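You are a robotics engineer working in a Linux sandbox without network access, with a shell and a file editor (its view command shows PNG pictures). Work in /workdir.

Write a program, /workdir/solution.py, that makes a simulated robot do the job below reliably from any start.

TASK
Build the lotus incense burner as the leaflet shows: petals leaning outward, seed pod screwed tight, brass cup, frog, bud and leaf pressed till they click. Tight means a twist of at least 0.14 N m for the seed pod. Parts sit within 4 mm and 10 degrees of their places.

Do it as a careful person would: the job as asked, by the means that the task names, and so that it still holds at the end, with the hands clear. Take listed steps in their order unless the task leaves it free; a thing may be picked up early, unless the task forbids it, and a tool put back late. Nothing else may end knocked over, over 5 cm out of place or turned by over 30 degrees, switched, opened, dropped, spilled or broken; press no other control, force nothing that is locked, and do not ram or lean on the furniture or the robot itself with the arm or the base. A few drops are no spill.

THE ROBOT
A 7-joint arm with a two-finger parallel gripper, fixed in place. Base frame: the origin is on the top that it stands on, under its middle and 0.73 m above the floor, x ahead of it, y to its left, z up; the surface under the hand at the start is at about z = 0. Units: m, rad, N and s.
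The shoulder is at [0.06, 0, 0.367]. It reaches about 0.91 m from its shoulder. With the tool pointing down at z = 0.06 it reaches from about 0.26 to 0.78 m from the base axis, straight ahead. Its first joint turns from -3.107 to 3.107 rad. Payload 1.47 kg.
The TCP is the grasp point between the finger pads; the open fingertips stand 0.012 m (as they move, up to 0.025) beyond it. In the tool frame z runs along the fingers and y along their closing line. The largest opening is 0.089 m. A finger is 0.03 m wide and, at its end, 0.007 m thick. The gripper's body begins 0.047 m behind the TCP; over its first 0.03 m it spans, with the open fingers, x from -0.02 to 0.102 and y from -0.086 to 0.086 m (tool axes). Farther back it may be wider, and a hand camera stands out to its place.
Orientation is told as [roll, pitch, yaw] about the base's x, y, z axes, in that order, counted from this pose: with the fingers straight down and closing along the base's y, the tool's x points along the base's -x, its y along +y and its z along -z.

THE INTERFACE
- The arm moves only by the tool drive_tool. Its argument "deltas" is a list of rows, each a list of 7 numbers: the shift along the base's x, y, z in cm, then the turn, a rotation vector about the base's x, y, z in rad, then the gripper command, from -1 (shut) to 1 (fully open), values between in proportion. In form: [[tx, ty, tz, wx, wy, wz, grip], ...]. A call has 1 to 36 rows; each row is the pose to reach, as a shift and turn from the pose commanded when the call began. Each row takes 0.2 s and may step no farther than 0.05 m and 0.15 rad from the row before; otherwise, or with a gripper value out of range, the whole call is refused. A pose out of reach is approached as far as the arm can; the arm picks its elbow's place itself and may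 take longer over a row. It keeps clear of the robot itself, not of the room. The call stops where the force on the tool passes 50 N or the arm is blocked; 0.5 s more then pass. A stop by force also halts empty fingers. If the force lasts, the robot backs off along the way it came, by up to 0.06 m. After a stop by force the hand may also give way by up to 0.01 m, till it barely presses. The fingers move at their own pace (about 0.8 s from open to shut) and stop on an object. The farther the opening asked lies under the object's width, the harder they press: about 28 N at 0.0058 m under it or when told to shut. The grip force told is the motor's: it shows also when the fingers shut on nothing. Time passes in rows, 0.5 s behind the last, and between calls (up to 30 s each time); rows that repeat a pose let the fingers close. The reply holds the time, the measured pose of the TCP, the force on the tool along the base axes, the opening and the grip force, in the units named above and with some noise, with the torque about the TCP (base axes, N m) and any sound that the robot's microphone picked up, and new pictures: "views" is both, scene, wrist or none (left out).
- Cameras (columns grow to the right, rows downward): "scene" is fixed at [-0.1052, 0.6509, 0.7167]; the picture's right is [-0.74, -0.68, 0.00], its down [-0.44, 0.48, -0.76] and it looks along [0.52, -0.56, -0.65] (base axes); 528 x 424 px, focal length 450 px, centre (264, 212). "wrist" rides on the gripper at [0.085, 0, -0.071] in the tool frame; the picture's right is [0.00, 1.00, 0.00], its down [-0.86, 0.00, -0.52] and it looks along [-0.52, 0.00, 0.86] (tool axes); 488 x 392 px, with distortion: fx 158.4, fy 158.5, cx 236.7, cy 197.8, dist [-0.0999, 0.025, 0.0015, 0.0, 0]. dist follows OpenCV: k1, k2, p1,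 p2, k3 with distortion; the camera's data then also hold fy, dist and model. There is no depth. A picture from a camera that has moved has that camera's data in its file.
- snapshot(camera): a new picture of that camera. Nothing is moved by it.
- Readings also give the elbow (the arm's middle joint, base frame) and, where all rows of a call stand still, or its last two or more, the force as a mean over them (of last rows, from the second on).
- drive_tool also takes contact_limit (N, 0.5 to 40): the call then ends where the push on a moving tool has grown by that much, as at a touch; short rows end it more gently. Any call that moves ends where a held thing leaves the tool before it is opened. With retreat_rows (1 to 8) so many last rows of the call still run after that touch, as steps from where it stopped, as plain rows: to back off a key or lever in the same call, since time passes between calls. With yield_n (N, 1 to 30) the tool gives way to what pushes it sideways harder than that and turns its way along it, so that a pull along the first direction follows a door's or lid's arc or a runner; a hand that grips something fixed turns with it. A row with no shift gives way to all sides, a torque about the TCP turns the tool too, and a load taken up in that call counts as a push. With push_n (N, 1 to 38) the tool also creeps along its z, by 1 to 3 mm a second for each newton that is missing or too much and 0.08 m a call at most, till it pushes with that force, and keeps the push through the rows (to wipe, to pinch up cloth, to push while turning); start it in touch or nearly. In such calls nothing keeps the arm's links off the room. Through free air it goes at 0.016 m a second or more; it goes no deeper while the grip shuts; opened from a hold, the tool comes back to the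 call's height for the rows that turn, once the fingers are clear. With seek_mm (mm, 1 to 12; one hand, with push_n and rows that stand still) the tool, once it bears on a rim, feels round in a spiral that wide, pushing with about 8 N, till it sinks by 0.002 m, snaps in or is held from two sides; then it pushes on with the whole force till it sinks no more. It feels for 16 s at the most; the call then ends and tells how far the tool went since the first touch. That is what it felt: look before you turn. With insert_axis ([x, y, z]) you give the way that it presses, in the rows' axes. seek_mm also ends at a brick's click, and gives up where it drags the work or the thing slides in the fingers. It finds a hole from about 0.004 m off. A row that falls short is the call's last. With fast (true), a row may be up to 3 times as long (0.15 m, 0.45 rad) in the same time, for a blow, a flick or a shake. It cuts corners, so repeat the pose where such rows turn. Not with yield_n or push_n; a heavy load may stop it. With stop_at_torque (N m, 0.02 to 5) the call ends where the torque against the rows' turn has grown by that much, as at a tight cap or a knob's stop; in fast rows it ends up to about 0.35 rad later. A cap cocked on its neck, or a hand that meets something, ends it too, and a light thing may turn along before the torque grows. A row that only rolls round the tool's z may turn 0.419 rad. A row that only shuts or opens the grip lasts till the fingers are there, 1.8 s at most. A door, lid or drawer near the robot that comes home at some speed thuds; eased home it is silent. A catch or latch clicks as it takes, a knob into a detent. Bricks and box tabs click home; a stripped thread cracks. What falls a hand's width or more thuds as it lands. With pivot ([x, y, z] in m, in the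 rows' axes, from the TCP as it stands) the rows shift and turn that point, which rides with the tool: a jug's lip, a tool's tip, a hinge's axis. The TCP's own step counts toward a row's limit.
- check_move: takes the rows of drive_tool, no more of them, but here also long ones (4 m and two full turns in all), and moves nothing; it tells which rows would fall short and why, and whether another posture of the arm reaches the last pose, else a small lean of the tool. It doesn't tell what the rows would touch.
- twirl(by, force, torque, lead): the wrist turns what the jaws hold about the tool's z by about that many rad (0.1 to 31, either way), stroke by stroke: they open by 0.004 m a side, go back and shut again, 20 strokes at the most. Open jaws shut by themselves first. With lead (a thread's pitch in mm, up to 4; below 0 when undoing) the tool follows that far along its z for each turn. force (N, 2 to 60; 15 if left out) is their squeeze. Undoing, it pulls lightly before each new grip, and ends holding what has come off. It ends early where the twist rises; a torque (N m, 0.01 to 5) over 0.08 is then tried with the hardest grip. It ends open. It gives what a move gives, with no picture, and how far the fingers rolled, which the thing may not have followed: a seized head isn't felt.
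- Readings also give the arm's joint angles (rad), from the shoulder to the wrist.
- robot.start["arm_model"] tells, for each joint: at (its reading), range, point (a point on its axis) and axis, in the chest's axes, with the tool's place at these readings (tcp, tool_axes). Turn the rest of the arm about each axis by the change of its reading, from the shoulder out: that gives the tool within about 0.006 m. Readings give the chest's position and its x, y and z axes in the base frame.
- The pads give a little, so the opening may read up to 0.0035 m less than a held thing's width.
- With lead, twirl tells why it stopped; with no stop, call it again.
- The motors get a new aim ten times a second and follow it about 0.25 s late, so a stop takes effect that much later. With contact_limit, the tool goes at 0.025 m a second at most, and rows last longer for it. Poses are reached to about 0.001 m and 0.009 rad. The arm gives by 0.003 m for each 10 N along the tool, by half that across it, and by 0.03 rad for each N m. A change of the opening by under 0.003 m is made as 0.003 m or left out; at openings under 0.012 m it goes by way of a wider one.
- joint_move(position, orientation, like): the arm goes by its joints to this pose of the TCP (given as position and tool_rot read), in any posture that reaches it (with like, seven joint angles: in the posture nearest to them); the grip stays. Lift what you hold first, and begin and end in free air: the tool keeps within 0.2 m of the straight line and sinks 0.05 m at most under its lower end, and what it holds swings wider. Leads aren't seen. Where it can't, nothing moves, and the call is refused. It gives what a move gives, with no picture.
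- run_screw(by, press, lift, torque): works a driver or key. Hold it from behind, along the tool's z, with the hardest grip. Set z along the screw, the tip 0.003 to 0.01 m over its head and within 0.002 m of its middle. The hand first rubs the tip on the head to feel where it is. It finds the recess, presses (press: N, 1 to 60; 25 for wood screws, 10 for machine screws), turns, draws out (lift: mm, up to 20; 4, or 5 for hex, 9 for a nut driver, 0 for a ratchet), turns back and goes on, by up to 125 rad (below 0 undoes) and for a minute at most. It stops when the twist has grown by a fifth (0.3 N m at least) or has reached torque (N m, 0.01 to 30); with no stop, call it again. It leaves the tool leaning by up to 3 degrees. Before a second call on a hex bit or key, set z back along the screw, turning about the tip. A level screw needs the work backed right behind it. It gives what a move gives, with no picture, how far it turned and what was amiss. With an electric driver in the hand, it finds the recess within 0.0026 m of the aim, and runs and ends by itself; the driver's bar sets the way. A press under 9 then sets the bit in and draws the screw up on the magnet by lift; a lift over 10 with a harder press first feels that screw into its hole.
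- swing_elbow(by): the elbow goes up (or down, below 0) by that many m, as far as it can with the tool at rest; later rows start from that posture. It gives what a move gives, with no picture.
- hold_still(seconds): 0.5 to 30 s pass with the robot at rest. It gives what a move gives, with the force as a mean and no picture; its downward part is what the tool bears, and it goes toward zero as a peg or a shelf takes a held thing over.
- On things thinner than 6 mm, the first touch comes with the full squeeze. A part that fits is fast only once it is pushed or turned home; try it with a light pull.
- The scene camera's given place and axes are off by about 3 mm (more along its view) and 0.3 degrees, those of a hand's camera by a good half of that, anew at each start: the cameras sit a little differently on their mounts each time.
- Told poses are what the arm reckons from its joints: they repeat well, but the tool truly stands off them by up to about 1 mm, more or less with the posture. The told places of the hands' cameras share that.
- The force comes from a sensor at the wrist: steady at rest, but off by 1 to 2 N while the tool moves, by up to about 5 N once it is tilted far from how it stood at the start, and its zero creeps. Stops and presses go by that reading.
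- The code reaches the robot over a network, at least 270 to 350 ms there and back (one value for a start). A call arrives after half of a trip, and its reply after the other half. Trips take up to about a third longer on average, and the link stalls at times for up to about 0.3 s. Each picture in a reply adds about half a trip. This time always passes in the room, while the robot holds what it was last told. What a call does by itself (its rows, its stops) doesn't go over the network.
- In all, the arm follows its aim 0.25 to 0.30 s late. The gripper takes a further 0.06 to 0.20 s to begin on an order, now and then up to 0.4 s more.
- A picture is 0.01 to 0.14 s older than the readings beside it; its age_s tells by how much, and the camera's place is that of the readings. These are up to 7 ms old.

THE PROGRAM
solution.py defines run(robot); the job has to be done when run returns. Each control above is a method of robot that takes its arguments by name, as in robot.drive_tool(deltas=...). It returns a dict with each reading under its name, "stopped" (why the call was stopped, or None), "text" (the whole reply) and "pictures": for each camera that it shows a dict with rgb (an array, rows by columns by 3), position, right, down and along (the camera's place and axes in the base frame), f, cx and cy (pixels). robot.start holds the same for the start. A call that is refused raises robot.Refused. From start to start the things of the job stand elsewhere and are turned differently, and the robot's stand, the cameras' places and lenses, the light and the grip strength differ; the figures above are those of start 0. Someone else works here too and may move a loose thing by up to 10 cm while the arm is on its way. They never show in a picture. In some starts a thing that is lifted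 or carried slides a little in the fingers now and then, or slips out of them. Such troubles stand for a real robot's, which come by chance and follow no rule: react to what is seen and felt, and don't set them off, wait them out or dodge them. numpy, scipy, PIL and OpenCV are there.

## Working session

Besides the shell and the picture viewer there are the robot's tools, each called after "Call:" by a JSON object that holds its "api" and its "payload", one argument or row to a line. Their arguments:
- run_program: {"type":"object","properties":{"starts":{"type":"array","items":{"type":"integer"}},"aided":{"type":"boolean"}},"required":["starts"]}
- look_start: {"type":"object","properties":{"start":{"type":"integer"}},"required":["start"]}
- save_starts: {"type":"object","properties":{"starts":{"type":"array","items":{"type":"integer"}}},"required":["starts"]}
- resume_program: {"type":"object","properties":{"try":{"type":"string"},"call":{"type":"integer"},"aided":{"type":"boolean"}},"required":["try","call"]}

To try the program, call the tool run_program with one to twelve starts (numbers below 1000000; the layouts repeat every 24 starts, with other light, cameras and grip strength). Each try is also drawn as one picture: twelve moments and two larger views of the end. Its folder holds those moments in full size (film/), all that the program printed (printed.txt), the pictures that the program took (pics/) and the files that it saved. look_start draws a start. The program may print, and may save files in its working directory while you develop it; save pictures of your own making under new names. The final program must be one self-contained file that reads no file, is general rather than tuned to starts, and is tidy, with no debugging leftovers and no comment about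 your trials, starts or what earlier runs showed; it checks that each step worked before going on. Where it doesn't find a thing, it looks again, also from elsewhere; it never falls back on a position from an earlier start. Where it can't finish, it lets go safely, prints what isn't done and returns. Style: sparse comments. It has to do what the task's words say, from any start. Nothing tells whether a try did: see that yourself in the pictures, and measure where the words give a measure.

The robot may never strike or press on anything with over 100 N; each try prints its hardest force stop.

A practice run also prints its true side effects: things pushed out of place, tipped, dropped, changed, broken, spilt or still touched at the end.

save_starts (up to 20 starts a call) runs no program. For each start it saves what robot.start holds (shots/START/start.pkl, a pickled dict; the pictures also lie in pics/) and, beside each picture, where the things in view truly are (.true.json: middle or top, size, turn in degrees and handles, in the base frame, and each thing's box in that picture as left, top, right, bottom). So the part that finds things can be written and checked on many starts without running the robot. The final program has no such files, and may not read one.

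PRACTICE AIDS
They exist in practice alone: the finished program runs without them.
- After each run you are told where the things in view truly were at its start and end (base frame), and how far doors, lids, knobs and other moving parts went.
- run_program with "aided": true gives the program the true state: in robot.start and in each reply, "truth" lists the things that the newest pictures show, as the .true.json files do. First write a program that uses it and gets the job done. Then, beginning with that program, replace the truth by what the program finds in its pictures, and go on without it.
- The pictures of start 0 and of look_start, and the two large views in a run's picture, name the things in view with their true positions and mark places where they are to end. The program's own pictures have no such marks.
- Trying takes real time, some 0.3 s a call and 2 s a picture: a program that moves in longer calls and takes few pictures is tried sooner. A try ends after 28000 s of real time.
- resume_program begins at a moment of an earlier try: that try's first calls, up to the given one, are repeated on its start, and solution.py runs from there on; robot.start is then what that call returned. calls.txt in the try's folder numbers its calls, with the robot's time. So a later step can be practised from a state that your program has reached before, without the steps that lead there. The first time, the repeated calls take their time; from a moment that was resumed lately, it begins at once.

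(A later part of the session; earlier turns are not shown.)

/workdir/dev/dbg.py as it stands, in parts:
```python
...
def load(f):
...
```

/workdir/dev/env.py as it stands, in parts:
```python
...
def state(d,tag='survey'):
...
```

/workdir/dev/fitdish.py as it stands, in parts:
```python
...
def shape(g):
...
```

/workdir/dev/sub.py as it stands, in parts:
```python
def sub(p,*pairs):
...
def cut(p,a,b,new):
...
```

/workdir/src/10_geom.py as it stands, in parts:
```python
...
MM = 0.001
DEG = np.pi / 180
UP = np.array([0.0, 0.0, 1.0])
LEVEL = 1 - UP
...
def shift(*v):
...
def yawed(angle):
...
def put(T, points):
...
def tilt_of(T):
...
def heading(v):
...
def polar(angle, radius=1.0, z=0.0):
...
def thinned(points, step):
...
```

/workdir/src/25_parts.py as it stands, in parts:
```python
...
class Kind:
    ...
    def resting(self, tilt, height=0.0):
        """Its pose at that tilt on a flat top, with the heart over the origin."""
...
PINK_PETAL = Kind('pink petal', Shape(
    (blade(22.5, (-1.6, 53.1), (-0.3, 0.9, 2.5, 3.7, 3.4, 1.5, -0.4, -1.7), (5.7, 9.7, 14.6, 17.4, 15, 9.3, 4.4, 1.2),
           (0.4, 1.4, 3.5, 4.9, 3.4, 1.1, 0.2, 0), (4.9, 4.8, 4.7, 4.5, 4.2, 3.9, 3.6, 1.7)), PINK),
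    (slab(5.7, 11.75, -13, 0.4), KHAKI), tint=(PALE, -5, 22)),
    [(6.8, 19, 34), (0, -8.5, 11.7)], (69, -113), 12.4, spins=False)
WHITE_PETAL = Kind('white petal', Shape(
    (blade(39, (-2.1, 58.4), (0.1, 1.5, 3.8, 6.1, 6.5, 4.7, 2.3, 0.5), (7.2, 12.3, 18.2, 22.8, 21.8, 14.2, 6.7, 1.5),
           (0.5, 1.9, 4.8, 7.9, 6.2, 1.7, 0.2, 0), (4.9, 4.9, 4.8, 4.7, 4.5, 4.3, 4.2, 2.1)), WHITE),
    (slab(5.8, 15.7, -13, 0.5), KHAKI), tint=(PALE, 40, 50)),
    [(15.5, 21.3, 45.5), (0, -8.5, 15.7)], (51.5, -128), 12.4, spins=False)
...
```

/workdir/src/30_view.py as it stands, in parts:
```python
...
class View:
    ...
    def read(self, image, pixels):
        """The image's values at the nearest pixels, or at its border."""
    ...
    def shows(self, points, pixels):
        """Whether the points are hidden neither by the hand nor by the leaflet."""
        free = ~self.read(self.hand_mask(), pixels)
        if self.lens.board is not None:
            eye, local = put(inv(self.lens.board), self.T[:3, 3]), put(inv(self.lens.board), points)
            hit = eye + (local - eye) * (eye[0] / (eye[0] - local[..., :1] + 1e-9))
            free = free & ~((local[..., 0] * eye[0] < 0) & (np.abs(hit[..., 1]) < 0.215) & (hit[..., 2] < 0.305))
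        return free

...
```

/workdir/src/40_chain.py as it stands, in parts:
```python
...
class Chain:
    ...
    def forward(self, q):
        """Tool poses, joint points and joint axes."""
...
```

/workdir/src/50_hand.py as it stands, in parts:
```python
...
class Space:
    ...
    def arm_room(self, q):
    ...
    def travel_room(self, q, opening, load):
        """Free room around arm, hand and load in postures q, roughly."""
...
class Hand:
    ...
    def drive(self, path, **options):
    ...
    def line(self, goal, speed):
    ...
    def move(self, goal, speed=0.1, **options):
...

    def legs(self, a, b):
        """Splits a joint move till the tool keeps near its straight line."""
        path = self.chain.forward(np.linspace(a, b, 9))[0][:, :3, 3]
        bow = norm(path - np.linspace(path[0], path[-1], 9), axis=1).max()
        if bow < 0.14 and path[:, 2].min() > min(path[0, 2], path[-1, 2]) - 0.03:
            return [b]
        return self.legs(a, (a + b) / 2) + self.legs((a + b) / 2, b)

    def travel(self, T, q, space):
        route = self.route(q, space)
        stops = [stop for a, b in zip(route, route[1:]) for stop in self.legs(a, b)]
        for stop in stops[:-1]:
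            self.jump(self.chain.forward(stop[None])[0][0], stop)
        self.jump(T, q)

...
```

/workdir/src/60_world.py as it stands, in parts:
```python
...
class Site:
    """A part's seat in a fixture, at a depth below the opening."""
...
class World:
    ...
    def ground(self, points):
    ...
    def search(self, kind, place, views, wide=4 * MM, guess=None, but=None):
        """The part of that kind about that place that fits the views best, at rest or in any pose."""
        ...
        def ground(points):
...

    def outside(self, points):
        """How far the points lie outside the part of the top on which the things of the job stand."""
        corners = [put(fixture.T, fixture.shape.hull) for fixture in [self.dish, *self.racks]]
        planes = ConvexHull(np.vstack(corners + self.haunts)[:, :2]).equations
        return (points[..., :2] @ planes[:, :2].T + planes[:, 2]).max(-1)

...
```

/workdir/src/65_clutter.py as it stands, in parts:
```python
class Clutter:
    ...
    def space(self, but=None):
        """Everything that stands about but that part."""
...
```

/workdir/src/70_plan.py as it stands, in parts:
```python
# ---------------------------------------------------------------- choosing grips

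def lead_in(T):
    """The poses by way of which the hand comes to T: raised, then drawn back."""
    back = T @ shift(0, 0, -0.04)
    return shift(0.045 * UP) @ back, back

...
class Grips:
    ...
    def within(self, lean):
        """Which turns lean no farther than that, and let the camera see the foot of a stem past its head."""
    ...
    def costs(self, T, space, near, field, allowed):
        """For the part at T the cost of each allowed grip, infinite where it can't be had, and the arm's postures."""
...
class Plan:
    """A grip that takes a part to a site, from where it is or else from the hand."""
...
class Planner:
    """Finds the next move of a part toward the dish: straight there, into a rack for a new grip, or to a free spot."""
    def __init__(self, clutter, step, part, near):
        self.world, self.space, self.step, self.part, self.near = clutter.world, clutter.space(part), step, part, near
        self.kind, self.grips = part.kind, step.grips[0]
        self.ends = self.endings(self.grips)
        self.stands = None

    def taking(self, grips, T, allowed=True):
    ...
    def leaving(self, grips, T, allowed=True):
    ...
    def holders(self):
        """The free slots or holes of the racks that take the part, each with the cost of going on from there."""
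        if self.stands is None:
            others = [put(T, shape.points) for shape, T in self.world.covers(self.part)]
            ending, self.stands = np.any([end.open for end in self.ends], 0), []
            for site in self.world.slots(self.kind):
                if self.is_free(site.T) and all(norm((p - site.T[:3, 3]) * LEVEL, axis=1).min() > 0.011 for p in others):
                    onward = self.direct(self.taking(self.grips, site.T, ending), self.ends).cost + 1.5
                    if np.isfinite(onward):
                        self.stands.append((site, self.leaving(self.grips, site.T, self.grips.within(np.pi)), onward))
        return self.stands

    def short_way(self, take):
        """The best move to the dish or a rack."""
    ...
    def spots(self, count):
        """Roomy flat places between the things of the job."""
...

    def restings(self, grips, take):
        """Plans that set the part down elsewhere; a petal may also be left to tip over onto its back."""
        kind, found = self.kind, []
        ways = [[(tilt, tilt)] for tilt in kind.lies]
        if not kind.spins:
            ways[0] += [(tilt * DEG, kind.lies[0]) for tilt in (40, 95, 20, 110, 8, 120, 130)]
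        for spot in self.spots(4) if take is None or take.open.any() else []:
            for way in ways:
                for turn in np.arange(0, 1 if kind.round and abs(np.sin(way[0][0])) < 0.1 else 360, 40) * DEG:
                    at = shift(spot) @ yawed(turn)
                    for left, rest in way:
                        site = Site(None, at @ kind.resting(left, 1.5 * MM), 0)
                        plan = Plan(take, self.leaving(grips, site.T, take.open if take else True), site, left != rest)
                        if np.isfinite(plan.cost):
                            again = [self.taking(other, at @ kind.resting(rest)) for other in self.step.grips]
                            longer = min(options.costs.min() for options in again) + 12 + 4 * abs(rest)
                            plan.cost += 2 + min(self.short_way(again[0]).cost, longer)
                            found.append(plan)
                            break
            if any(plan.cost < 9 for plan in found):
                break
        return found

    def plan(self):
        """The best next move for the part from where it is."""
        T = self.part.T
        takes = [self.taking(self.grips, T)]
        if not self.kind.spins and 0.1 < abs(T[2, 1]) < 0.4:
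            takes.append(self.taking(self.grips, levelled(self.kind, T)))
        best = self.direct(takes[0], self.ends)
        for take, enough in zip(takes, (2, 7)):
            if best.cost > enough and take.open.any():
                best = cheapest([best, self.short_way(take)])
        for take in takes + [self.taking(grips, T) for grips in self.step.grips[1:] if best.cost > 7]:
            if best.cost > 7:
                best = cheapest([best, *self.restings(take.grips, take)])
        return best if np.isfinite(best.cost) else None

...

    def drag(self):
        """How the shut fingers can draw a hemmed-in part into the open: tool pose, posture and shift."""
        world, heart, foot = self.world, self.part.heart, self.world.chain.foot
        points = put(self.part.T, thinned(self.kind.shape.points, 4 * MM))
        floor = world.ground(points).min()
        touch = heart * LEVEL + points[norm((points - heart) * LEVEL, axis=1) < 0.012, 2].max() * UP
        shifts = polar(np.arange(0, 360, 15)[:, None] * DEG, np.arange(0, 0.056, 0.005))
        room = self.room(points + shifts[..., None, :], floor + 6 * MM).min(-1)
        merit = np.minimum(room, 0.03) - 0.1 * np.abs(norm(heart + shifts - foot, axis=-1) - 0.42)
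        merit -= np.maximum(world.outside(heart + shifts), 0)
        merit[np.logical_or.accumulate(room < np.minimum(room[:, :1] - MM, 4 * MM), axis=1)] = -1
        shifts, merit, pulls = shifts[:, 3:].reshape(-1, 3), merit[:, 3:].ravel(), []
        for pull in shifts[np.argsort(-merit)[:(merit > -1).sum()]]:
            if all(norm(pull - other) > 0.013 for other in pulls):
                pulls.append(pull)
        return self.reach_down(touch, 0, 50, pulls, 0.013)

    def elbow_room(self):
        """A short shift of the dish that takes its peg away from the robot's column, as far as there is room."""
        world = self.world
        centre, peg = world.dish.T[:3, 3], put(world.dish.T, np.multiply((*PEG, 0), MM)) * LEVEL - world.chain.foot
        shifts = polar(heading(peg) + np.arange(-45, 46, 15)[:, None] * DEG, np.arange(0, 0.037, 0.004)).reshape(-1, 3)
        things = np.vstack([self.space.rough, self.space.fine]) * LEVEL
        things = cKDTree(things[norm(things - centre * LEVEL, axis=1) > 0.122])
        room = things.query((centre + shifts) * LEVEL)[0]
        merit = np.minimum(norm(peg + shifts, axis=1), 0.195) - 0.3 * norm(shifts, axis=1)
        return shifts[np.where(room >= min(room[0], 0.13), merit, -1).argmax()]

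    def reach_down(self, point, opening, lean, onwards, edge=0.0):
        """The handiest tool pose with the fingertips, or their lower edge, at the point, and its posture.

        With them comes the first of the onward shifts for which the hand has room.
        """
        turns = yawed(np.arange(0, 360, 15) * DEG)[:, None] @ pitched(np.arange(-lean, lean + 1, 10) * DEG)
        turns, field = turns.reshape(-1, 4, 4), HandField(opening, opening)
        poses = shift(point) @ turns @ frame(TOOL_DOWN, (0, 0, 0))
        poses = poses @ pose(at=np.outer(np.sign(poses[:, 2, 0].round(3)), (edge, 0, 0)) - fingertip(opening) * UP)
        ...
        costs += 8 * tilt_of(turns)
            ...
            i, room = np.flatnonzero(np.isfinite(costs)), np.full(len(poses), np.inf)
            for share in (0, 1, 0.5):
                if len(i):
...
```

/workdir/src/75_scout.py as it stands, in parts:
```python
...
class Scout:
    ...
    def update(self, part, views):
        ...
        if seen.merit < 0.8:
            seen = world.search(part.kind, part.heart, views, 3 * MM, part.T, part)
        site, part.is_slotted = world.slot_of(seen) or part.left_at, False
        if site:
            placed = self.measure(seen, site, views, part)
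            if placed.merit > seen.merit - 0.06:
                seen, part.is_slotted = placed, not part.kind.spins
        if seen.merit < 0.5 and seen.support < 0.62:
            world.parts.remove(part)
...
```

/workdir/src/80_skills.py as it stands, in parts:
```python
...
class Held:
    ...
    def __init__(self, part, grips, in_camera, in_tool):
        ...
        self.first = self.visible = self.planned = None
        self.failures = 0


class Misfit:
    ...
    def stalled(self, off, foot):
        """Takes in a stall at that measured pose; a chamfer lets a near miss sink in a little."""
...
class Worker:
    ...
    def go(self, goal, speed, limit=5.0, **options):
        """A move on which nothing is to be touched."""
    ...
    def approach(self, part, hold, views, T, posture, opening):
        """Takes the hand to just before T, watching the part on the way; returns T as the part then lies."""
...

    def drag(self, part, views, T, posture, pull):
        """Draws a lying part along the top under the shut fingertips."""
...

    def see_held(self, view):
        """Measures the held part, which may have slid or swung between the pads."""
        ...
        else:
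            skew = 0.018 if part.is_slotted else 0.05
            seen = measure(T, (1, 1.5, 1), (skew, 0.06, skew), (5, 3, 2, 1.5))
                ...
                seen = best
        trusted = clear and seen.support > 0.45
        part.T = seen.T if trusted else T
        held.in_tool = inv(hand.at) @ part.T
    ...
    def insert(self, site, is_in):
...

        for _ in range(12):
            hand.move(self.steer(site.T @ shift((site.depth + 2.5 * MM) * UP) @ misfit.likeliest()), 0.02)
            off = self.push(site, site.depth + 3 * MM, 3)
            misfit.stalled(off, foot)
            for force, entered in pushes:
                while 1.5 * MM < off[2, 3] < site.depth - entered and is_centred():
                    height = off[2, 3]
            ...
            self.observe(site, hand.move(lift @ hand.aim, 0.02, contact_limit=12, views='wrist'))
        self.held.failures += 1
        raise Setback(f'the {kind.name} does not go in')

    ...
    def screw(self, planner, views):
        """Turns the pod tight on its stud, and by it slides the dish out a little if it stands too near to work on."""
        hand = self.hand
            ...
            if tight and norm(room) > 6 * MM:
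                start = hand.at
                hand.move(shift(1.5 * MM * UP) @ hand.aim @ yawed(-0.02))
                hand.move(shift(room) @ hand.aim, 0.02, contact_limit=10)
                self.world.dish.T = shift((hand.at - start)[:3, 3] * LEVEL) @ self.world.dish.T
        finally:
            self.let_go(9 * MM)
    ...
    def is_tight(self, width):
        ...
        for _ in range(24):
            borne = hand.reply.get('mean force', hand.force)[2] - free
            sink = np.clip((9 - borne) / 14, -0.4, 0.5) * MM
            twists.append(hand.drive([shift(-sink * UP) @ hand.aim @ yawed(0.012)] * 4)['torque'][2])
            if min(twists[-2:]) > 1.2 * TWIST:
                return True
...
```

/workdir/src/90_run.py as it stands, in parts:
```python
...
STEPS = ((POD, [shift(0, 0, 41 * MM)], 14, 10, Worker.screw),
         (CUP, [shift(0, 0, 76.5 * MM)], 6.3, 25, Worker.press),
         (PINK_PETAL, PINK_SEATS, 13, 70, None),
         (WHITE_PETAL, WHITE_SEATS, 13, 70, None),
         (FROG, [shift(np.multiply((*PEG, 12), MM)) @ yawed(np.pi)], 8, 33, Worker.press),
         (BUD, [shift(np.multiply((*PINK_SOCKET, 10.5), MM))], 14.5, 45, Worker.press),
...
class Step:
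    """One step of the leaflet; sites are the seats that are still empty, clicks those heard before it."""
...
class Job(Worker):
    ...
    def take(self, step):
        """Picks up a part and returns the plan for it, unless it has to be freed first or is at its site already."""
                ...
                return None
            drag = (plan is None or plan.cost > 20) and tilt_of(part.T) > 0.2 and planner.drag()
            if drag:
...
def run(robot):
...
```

```bash
cd /workdir; cp -r src dev/src_v8; cat dev/sub.py; cat dev/t_ends.py | cut -c1-220; cat dev/lay.py | cut -c1-220 | head -30; cat > /tmp/ed1.py <<'E'
exec(open('dev/sub.py').read())
sub('src/30_view.py','''            free = free & ~((local[..., 0] * eye[0] < 0) & (np.abs(hit[..., 1]) < 0.215) & (hit[..., 2] < 0.305))
''','''            printed = (np.abs(hit[..., 1]) < 0.215) & (np.abs(hit[..., 2] - 0.153) < 0.152)
            free = free & ~(printed & (local[..., 0] * np.sign(eye[0]) < 0.04))
''','Whether the points are hidden neither by the hand nor by the leaflet.','Whether the points are clear of the hand and of the leaflet with its printed parts.')
sub('src/50_hand.py','''    def legs(self, a, b):
        """Splits a joint move till the tool keeps near its straight line."""
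        path = self.chain.forward(np.linspace(a, b, 9))[0][:, :3, 3]
        bow = norm(path - np.linspace(path[0], path[-1], 9), axis=1).max()
        if bow < 0.14 and path[:, 2].min() > min(path[0, 2], path[-1, 2]) - 0.03:
            return [b]
        return self.legs(a, (a + b) / 2) + self.legs((a + b) / 2, b)
''','''    def legs(self, a, b, space):
        """Splits a joint move till the tool keeps near its straight line, and the finer the less room there is."""
        q = np.linspace(a, b, 9)
        path = self.chain.forward(q)[0][:, :3, 3]
        bow = norm(path - np.linspace(path[0], path[-1], 9), axis=1).max()
        room = space.travel_room(q[2:-2], self.opening, self.load) if len(self.load) else space.arm_room(q[1:-1])
        is_short = np.abs(b - a).max() < 0.3 + 8 * max(room.min(), 0.02)
        if is_short and bow < 0.14 and path[:, 2].min() > min(path[0, 2], path[-1, 2]) - 0.03:
            return [b]
        return self.legs(a, (a + b) / 2, space) + self.legs((a + b) / 2, b, space)
''','self.legs(a, b)]','self.legs(a, b, space)]')
sub('src/60_world.py','''    def outside(self, points):
        """How far the points lie outside the part of the top on which the things of the job stand."""
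        corners = [put(fixture.T, fixture.shape.hull) for fixture in [self.dish, *self.racks]]
        planes = ConvexHull(np.vstack(corners + self.haunts)[:, :2]).equations
''','''    def outside(self, points, to_wall=False):
        """How far the points lie outside the part of the top with the things of the job, or from there to the wall."""
        corners = np.vstack([put(fixture.T, fixture.shape.hull) for fixture in [self.dish, *self.racks]] + self.haunts)
        if to_wall:
            corners = np.vstack([corners, put(self.wall, put(inv(self.wall), corners) * (0, 1, 1))])
        planes = ConvexHull(corners[:, :2]).equations
''')
cut('src/70_plan.py','    def drag(self):','    def elbow_room','''    def drag(self):
        """How the shut fingers can draw a hemmed-in part into the open: tool pose, posture and shift."""
        world, heart, foot = self.world, self.part.heart, self.world.chain.foot
        points = put(self.part.T, thinned(self.kind.shape.points, 4 * MM))
        floor = world.ground(points).min()
        touch = heart * LEVEL + points[norm((points - heart) * LEVEL, axis=1) < 0.012, 2].max() * UP
        shifts = polar(np.arange(0, 360, 7.5)[:, None] * DEG, np.arange(0, 0.121, 0.006))
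        room = self.room(points + shifts[..., None, :], floor + 6 * MM).min(-1)
        merit = np.minimum(room, 0.03) + 0.3 * np.minimum(self.room(heart + shifts, 0.05), 0.08)
        merit -= 0.1 * norm(shifts, axis=-1) + 0.05 * np.abs(norm(heart + shifts - foot, axis=-1) - 0.42)
        barred = (room < np.minimum(room[:, :1] - 2 * MM, 3 * MM)) | (world.outside(heart + shifts, True) > 0.02)
        merit[np.logical_or.accumulate(barred, axis=1)] = -1
        shifts, merit, pulls = shifts[:, 3:].reshape(-1, 3), merit[:, 3:].ravel(), []
        for pull in shifts[np.argsort(-merit)[:(merit > -1).sum()]]:
            if len(pulls) < 16 and all(norm(pull - other) > 0.018 for other in pulls):
                pulls.append(pull)
        grips = self.step.grips[-1 if tilt_of(self.part.T) > 100 * DEG else 0]
        pulls.sort(key=lambda pull: np.clip(self.taking(grips, shift(pull) @ self.part.T).costs.min(), 2, 9) // 2)
        return self.reach_down(touch, 0, 50, pulls, 0.013)

''')
sub('src/70_plan.py','for share in (0, 1, 0.5):','for share in (0, 1, 0.5, 0.25, 0.75)[:3 if norm(onward) < 0.04 else 5]:',
'self.ends).cost + 1.5\n','self.ends).cost\n',
'''                        self.stands.append((site, self.leaving(self.grips, site.T, self.grips.within(np.pi)), onward))
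''','''                        stand = self.leaving(self.grips, site.T, self.grips.within(np.pi))
                        self.stands.append((site, stand, onward + (7 if self.kind.spins else 1.5)))
''')
cut('src/80_skills.py','    def drag(self, part','    def see_held','''    def bear_down(self, free, force):
        """The shift that brings the downward push, which was none at that reading, nearer to the force."""
        borne = self.hand.reply.get('mean force', self.hand.force)[2] - free
        return shift(np.clip((borne - force) / 14, -0.5, 0.4) * MM * UP)

    def drag(self, part, views, T, posture, pull):
        """Draws a lying part along the top under the shut fingertips."""
        hand = self.hand
        T = self.approach(part, part.kind.heart, views, T, posture, 0)
        self.go(shift(6 * MM * UP) @ T, 0.02, 3)
        free, count = hand.force[2], int(norm(pull) / 0.012) + 1
        if hand.move(shift(-0.012 * UP) @ T, 0.005, contact_limit=3)['stopped']:
            for _ in range(count + 12):
                rest = (T[:3, 3] + pull - hand.aim[:3, 3]) * LEVEL
                if norm(rest) > 3 * MM:
                    step = rest * min(0.012 / norm(rest), 1) * (hand.force[2] - free > 1.5)
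                    hand.move(shift(step) @ self.bear_down(free, 7) @ hand.aim, 0.02, contact_limit=18)
            part.T = shift((hand.at - T)[:3, 3] * LEVEL) @ part.T
        hand.move(shift(0.015 * UP) @ hand.aim, 0.02)
        hand.move(lead_in(hand.aim)[0], 0.05)

''')
sub('src/80_skills.py','''            borne = hand.reply.get('mean force', hand.force)[2] - free
            sink = np.clip((9 - borne) / 14, -0.4, 0.5) * MM
            twists.append(hand.drive([shift(-sink * UP) @ hand.aim @ yawed(0.012)] * 4)['torque'][2])
''','''            twists.append(hand.drive([self.bear_down(free, 9) @ hand.aim @ yawed(0.012)] * 4)['torque'][2])
''','''                start = hand.at
                hand.move(shift(1.5 * MM * UP) @ hand.aim @ yawed(-0.02))
                hand.move(shift(room) @ hand.aim, 0.02, contact_limit=10)
''','''                start = hand.at
                hand.move(shift(5 * MM * UP) @ hand.aim @ yawed(-0.02), 0.01)
                hand.move(shift(room) @ hand.aim, 0.02, contact_limit=12)
                hand.move(shift(-7 * MM * UP) @ hand.aim, 0.004, contact_limit=5)
''','and by it slides the dish out a little if it stands too near to work on','and by it sets the dish out a little if it stands too near to work on',
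'skew = 0.018 if part.is_slotted else 0.05','skew = 0.015 if abs(T[2, 1]) < 0.1 else 0.05',
'        self.failures = 0\n','        self.failures, self.support = 0, 1.0\n',
'        trusted = clear and seen.support > 0.45\n','        trusted, held.support = clear and seen.support > 0.45, seen.support\n',
'''        for _ in range(12):
            hand.move(self.steer''','''        top = site.depth
        for attempt in range(12):
            if attempt > 3 and self.held.support < 0.6 and not kind.spins:
                break
            hand.move(self.steer''','''            misfit.stalled(off, foot)
''','''            misfit.stalled(off, foot)
            top = np.clip(off[2, 3], top, site.depth + 1.5 * MM)
''','< site.depth - entered and','< top - entered and','self.held.failures += 1\n','self.held.failures += 2 if self.held.support < 0.6 else 1\n')
sub('src/75_scout.py','''            seen = world.search(part.kind, part.heart, views, 3 * MM, part.T, part)
''','''            seen = world.search(part.kind, part.heart, views, 3 * MM, part.T, part)
        if seen.merit < 0.8 and norm(seen.heart - part.heart) > 5 * MM:
            seen = world.search(part.kind, seen.heart, views, 4 * MM, seen.T, part)
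''','if seen.merit < 0.5 and seen.support < 0.62:','if seen.merit < 0.5 and (seen.support < 0.62 or part.kind is PINK_PETAL):')
E
python /tmp/ed1.py; grep -n "'mean force'" -r dev/*.py | head -3; python - <<'E'
exec(open('/workdir/dev/env.py').read())
print(load('runs/031_start82/120.rec').keys())
E
```

```text
def sub(p,*pairs):
    p='/workdir/'+p; s=open(p).read()
    for a,b in zip(pairs[::2],pairs[1::2]):
        assert s.count(a)==1,(p,a,s.count(a)); s=s.replace(a,b)
    open(p,'w').write(s)
def cut(p,a,b,new):
    p='/workdir/'+p; s=open(p).read(); assert s.count(a)==1,(a,s.count(a)); i=s.index(a); j=s.index(b,i) if b else len(s)
    open(p,'w').write(s[:i]+new+s[j:])
exec(open('dev/env.py').read())
import json
# cost of the last move of each step on each layout, with an otherwise empty table
GR={}
def world(s):
    st=pickle.load(open(f'shots/{s}/start.pkl','rb')); W=World(Chain(st),Lens())
    for f in glob.glob(f'shots/{s}/pics/*.true.json'):
        t=json.load(open(f)); t=t if isinstance(t,list) else t.get('things',t)
        for x in t:
            if 'dish' in x['name']: W.dish=Fixture(DISH,HUB,shift(x['centre'][0],x['centre'][1],0)@yawed((x['yaw']+90)*DEG)@shift(float(os.environ.get('D',0))*MM,0,0))
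    return W,np.array(st['joint angles'])
def ends(s,rows):
    W,q=world(s); o=f'{s}'
    for k,row in enumerate(STEPS):
        if k in rows:
            if k not in GR: GR[k]=Grips(row[0],*row[0].holds[0])
            G=GR[k]; o+=f'|{row[0].name[:4]}'
            for j,seat in enumerate(row[1]):
                others=[put(W.dish.T@x,row[0].shape.points) for i,x in enumerate(row[1]) if i!=j]
                sp=Space(W.chain,[put(T,sh.points) for sh,T in W.covers()+[(DISH,W.dish.T)]]+others,[],W.ground)
                op=Options(G,W.dish.T@seat,sp,q,G.leaving,G.within(row[3]*DEG)); c=op.costs+G.cost
                o+=f' {c.min():.1f}({op.open.sum()})'
        for seat in row[1]: W.parts.append(Part(row[0],W.dish.T@seat,1,1))
    print(o,flush=True)
if __name__=='__main__':
    for s in range(int(sys.argv[1]),int(sys.argv[2])): ends(s,[int(c) for c in sys.argv[3]])
import json,glob,pickle,numpy as np,sys
for s in range(24):
    T={}
    for f in sorted(glob.glob(f'shots/{s}/pics/*.true.json')):
        d=json.load(open(f)); d=d if isinstance(d,list) else d.get('things',d)
        for t in d: T[(t['name'],tuple(np.round(t['centre'],2)))]=t
    ab={'small pink petal':'p','large white petal':'w','lotus leaf dish':'D','seed pod':'pod','incense cone':'cone','burner frog':'frog','lotus bud':'bud','lotus leaf':'leaf'}
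    out=[]
    for (n,_),t in sorted(T.items()):
        c=np.array(t['centre'])*1000; a=ab.get(n,n)
        if a in('p','w','leaf','D','frog'): out.append(f"{a}({c[0]:.0f},{c[1]:.0f},y{t['yaw']:.0f}"+(f",t{t['tilt']:.0f}" if t['tilt'] not in (52,69,0) else '')+')')
    print(s,' '.join(out))
dev/sol_031.py:2108:            borne = hand.reply.get('mean force', hand.force)[2] - free
dev/sol_031.py:2412:        x=[l[:130] for l in extra(reply) if l and not l.startswith(('stopped in row','mean force','picture','wrist','scene','pics','age','strokes'))]
dev/t_w.py:10:            out.append(f"{k[0][:2]}{n}:"+','.join(f'{x:.1f}' for x in np.array(b['contact_force'])-a.get('mean force',a['contact_force'])))
dict_keys(['stopped', 't', 'position', 'tool_rot', 'contact_force', 'torque', 'grip_width', 'grasp_force', 'joint angles', 'elbow', "joints allow a turn about the tool's z of", 'chest position', 'chest axes', 'stopped in row 6', 'light', 'corr', 'pictures'])
```

```bash
cd /workdir; export OMP_NUM_THREADS=1; cat > /tmp/ed2.py <<'E'
exec(open('dev/sub.py').read())
sub('src/80_skills.py','shift(5 * MM * UP) @ hand.aim @ yawed(-0.02), 0.01)','shift(5 * MM * UP) @ hand.aim, 0.01)')
cut('src/70_plan.py','    def restings(self','    def plan(self):','''    def turnings(self, spot):
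        """The grips on a petal's tab in which it can be stood on its tip, leaning so that it falls onto its back."""
        if self.tab_grips is None:
            poses = shift(spot) @ yawed(np.arange(0, 360, 40) * DEG) @ self.kind.resting(self.kind.lies[0] + TIPPING, DROP)
            self.tab_grips = np.any([self.leaving(self.step.grips[1], T).costs < 6 for T in poses], 0)
        return self.tab_grips

    def onward(self, at, tilt):
        """The cost of going on from a pose of rest."""
        T = at @ self.kind.resting(tilt)
        takes = [self.taking(grips, T) for grips in self.step.grips]
        longer = min(take.costs.min() for take in takes) + 12 + 4 * abs(tilt)
        if tilt < 0 and not self.kind.spins:
            longer = 17 + np.where(self.turnings(at[:3, 3]), takes[1].costs, 15).min()
        return min(self.short_way(takes[0]).cost, longer)

    def restings(self, grips, take):
        """Plans that set the part down elsewhere; a petal may also be left to tip over onto its back."""
        kind, found = self.kind, []
        ways = [[(tilt, tilt, 1.5 * MM)] for tilt in kind.lies]
        if not kind.spins:
            ways[0] += [(tilt * DEG, kind.lies[0], 1.5 * MM) for tilt in (40, 95, 20, 110, 8)]
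            ways[0] += [(kind.lies[0] + TIPPING, kind.lies[0], DROP)]
        for spot in self.spots(4) if take is None or take.open.any() else []:
            for way in ways:
                for turn in np.arange(0, 1 if kind.round and abs(np.sin(way[0][0])) < 0.1 else 360, 40) * DEG:
                    at = shift(spot) @ yawed(turn)
                    for left, rest, height in way:
                        site = Site(None, at @ kind.resting(left, height), 0)
                        plan = Plan(take, self.leaving(grips, site.T, take.open if take else True), site, left != rest)
                        if np.isfinite(plan.cost):
                            plan.cost += 2 + self.onward(at, rest)
                            found.append(plan)
                            break
            if any(plan.cost < 9 for plan in found):
                break
        return found

''')
sub('src/70_plan.py','        self.stands = None\n','        self.stands = self.tab_grips = None\n','''choosing grips

''','''choosing grips

TIPPING, DROP = 75 * DEG, 12 * MM


''')
sub('src/90_run.py','drag = (plan is None or plan.cost > 20) and tilt_of(part.T) > 0.2 and planner.drag()','drag = (plan is None or part.troubles % 4 == 0) and tilt_of(part.T) > 0.2 and planner.drag()')
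E
python /tmp/ed2.py; cat > dev/t_turn.py <<'E'
exec(open('dev/env.py').read())
def desc(T): return f'{(T[:3,3]*1000).round()} t{tilt_of(T)/DEG:.0f} y{heading(T[:3,0])/DEG:.0f}'
ST={}
def go(run,tag,x,y,as_kind=None):
    d='runs/'+run.replace('/','_start'); W,K=state(d,tag); W.snags=[]
    p=min(W.parts,key=lambda p:norm(p.T[:2,3]-(x*MM,y*MM)))
    if as_kind: p.kind=as_kind; p.T=shift(p.heart*LEVEL)@yawed(heading(p.T[:3,1])-np.pi/2)@as_kind.resting(as_kind.lies[1])
    st=Step(W.dish,0,*[r for r in STEPS if r[0] is p.kind][0]); print(run,p.kind.name,desc(p.T))
    for k in range(4):
        t0=time.time(); P=Planner(K,st,p,W.q); pl=P.plan()
        if pl is None:
            dr=P.drag(); print('  drag',dr and ((dr[2]*1000).round(),round(180-tilt_of(dr[0])/DEG)),round(time.time()-t0))
            if not dr: return
            p.T=shift(dr[2])@p.T; continue
        L=inv(pl.site.T)@pl.leave[0]
        print(f'  {pl.cost:.1f}','spot' if pl.site.fixture is None else 'fix',desc(pl.site.T),'lean',round(180-tilt_of(pl.take[0])/DEG),round(180-tilt_of(pl.leave[0])/DEG),'camup' if pl.take[0][2,0]>0 else 'camdown','tab'*int(pl.grips.hold[2]<0),(put(inv(L),pl.grips.hold)*1000).round(),round(time.time()-t0),flush=True)
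        if pl.site.fixture: return
        S=pl.site.T; down=abs(tilt_of(S)+p.kind.lies[1])<.02 and S[2,0]>0
        p.T=shift(put(S,p.kind.heart)*LEVEL)@yawed(heading(S[:3,1])-np.pi/2)@p.kind.resting(p.kind.lies[int(down)],W.ground(S[None,:3,3])[0])
if __name__=='__main__':
    a=sys.argv[1:]; go(a[0],a[1],float(a[2]),float(a[3]),WHITE_PETAL if len(a)>4 else None)
E
(timeout 250 python dev/t_turn.py 031/79 196 250 -219; timeout 200 python dev/t_turn.py 031/80 246 327 526; timeout 100 python dev/t_turn.py 031/79 140 331 -205) > /tmp/a.txt 2>&1 & (timeout 250 python dev/t_turn.py 031/85 157 258 -342;  timeout 250 python dev/t_turn.py 031/80 185 477 507 w) > /tmp/b.txt 2>&1; wait; cat /tmp/a.txt /tmp/b.txt
```

```text
031/79 pink petal [ 250. -219.    4.] t113 y165
  12.7 spot [ 367. -260.   63.] t144 y-140 lean 37 66 camdown tab [11. -0. 21.] 24
  7.4 fix [273. -36.  20.] t0 y175 lean 45 24 camup  [-11.  -0.  20.] 25
031/80 white petal [327. 526.  10.] t52 y-3
  drag (array([35.,  9.,  0.]), 0) 3
  drag (array([35.,  9.,  0.]), 10) 3
  7.2 spot [267. 346.  32.] t52 y120 lean 9 8 camdown  [ 0. -0. 20.] 6
  2.3 fix [328.  75.  26.] t0 y-76 lean 69 18 camup  [-7. -0. 19.] 4
031/79 pink petal [ 331. -205.    7.] t69 y-165
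  drag (array([ 18., -24.,   0.]), 0) 4
  8.0 fix [273. -37.  20.] t0 y-6 lean 69 0 camup  [-11.  -0.  20.] 24
031/85 pink petal [ 258. -342.    4.] t114 y134
  21.6 spot [ 316. -351.    4.] t113 y180 lean 1 1 camup tab [10.  0. 21.] 16
  9.9 spot [ 263. -226.   83.] t144 y60 lean 37 66 camdown tab [11. -0. 21.] 26
  4.8 fix [ 310. -137.   20.] t0 y-5 lean 75 6 camup  [-11.  -0.  17.] 5
031/80 white petal [494. 453.   2.] t128 y107
  drag (array([48., -6.,  0.]), 10) 5
  20.9 spot [356. 444.  24.] t128 y180 lean 4 4 camup tab [11.  0. 22.] 13
  7.1 spot [249. 372.  89.] t127 y140 lean 40 65 camdown tab [11.  0. 20.] 10
  2.1 fix [363. 116.  27.] t0 y-4 lean 58 6 camup  [-4.  0. 20.] 4
```

```bash
cd /workdir; ls; wc -l src/*.py; cat dev/build.sh
```

```text
dev
pics
runs
shots
solution.py
src
start0
view
   101 src/10_geom.py
   116 src/20_shapes.py
   110 src/25_parts.py
   305 src/30_view.py
    84 src/40_chain.py
   291 src/50_hand.py
   290 src/60_world.py
    55 src/65_clutter.py
   321 src/70_plan.py
   168 src/75_scout.py
   351 src/80_skills.py
   173 src/90_run.py
  2365 total
#!/bin/bash
# no arg: final program; "t": traced program; other args: traced + tails
cd /workdir
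if [ -z "$1" ]; then cat src/*.py > solution.py; else shift; cat src/*.py dev/dbg.py dev/trace.py "$@" > solution.py; fi
python -m py_compile solution.py && rm -rf __pycache__
## context 10
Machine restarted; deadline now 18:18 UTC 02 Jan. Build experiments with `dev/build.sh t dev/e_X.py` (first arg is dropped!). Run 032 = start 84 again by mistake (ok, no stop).
84's 143 N: wrist hit the wall in a long joint_move that left the joint-linear path by 0.22 rad (planned room 38 mm).
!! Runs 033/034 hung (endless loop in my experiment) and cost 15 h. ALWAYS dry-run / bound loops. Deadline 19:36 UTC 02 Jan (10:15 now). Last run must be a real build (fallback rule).
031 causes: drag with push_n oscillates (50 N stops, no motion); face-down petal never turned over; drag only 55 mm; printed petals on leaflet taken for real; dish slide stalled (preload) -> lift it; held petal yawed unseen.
```

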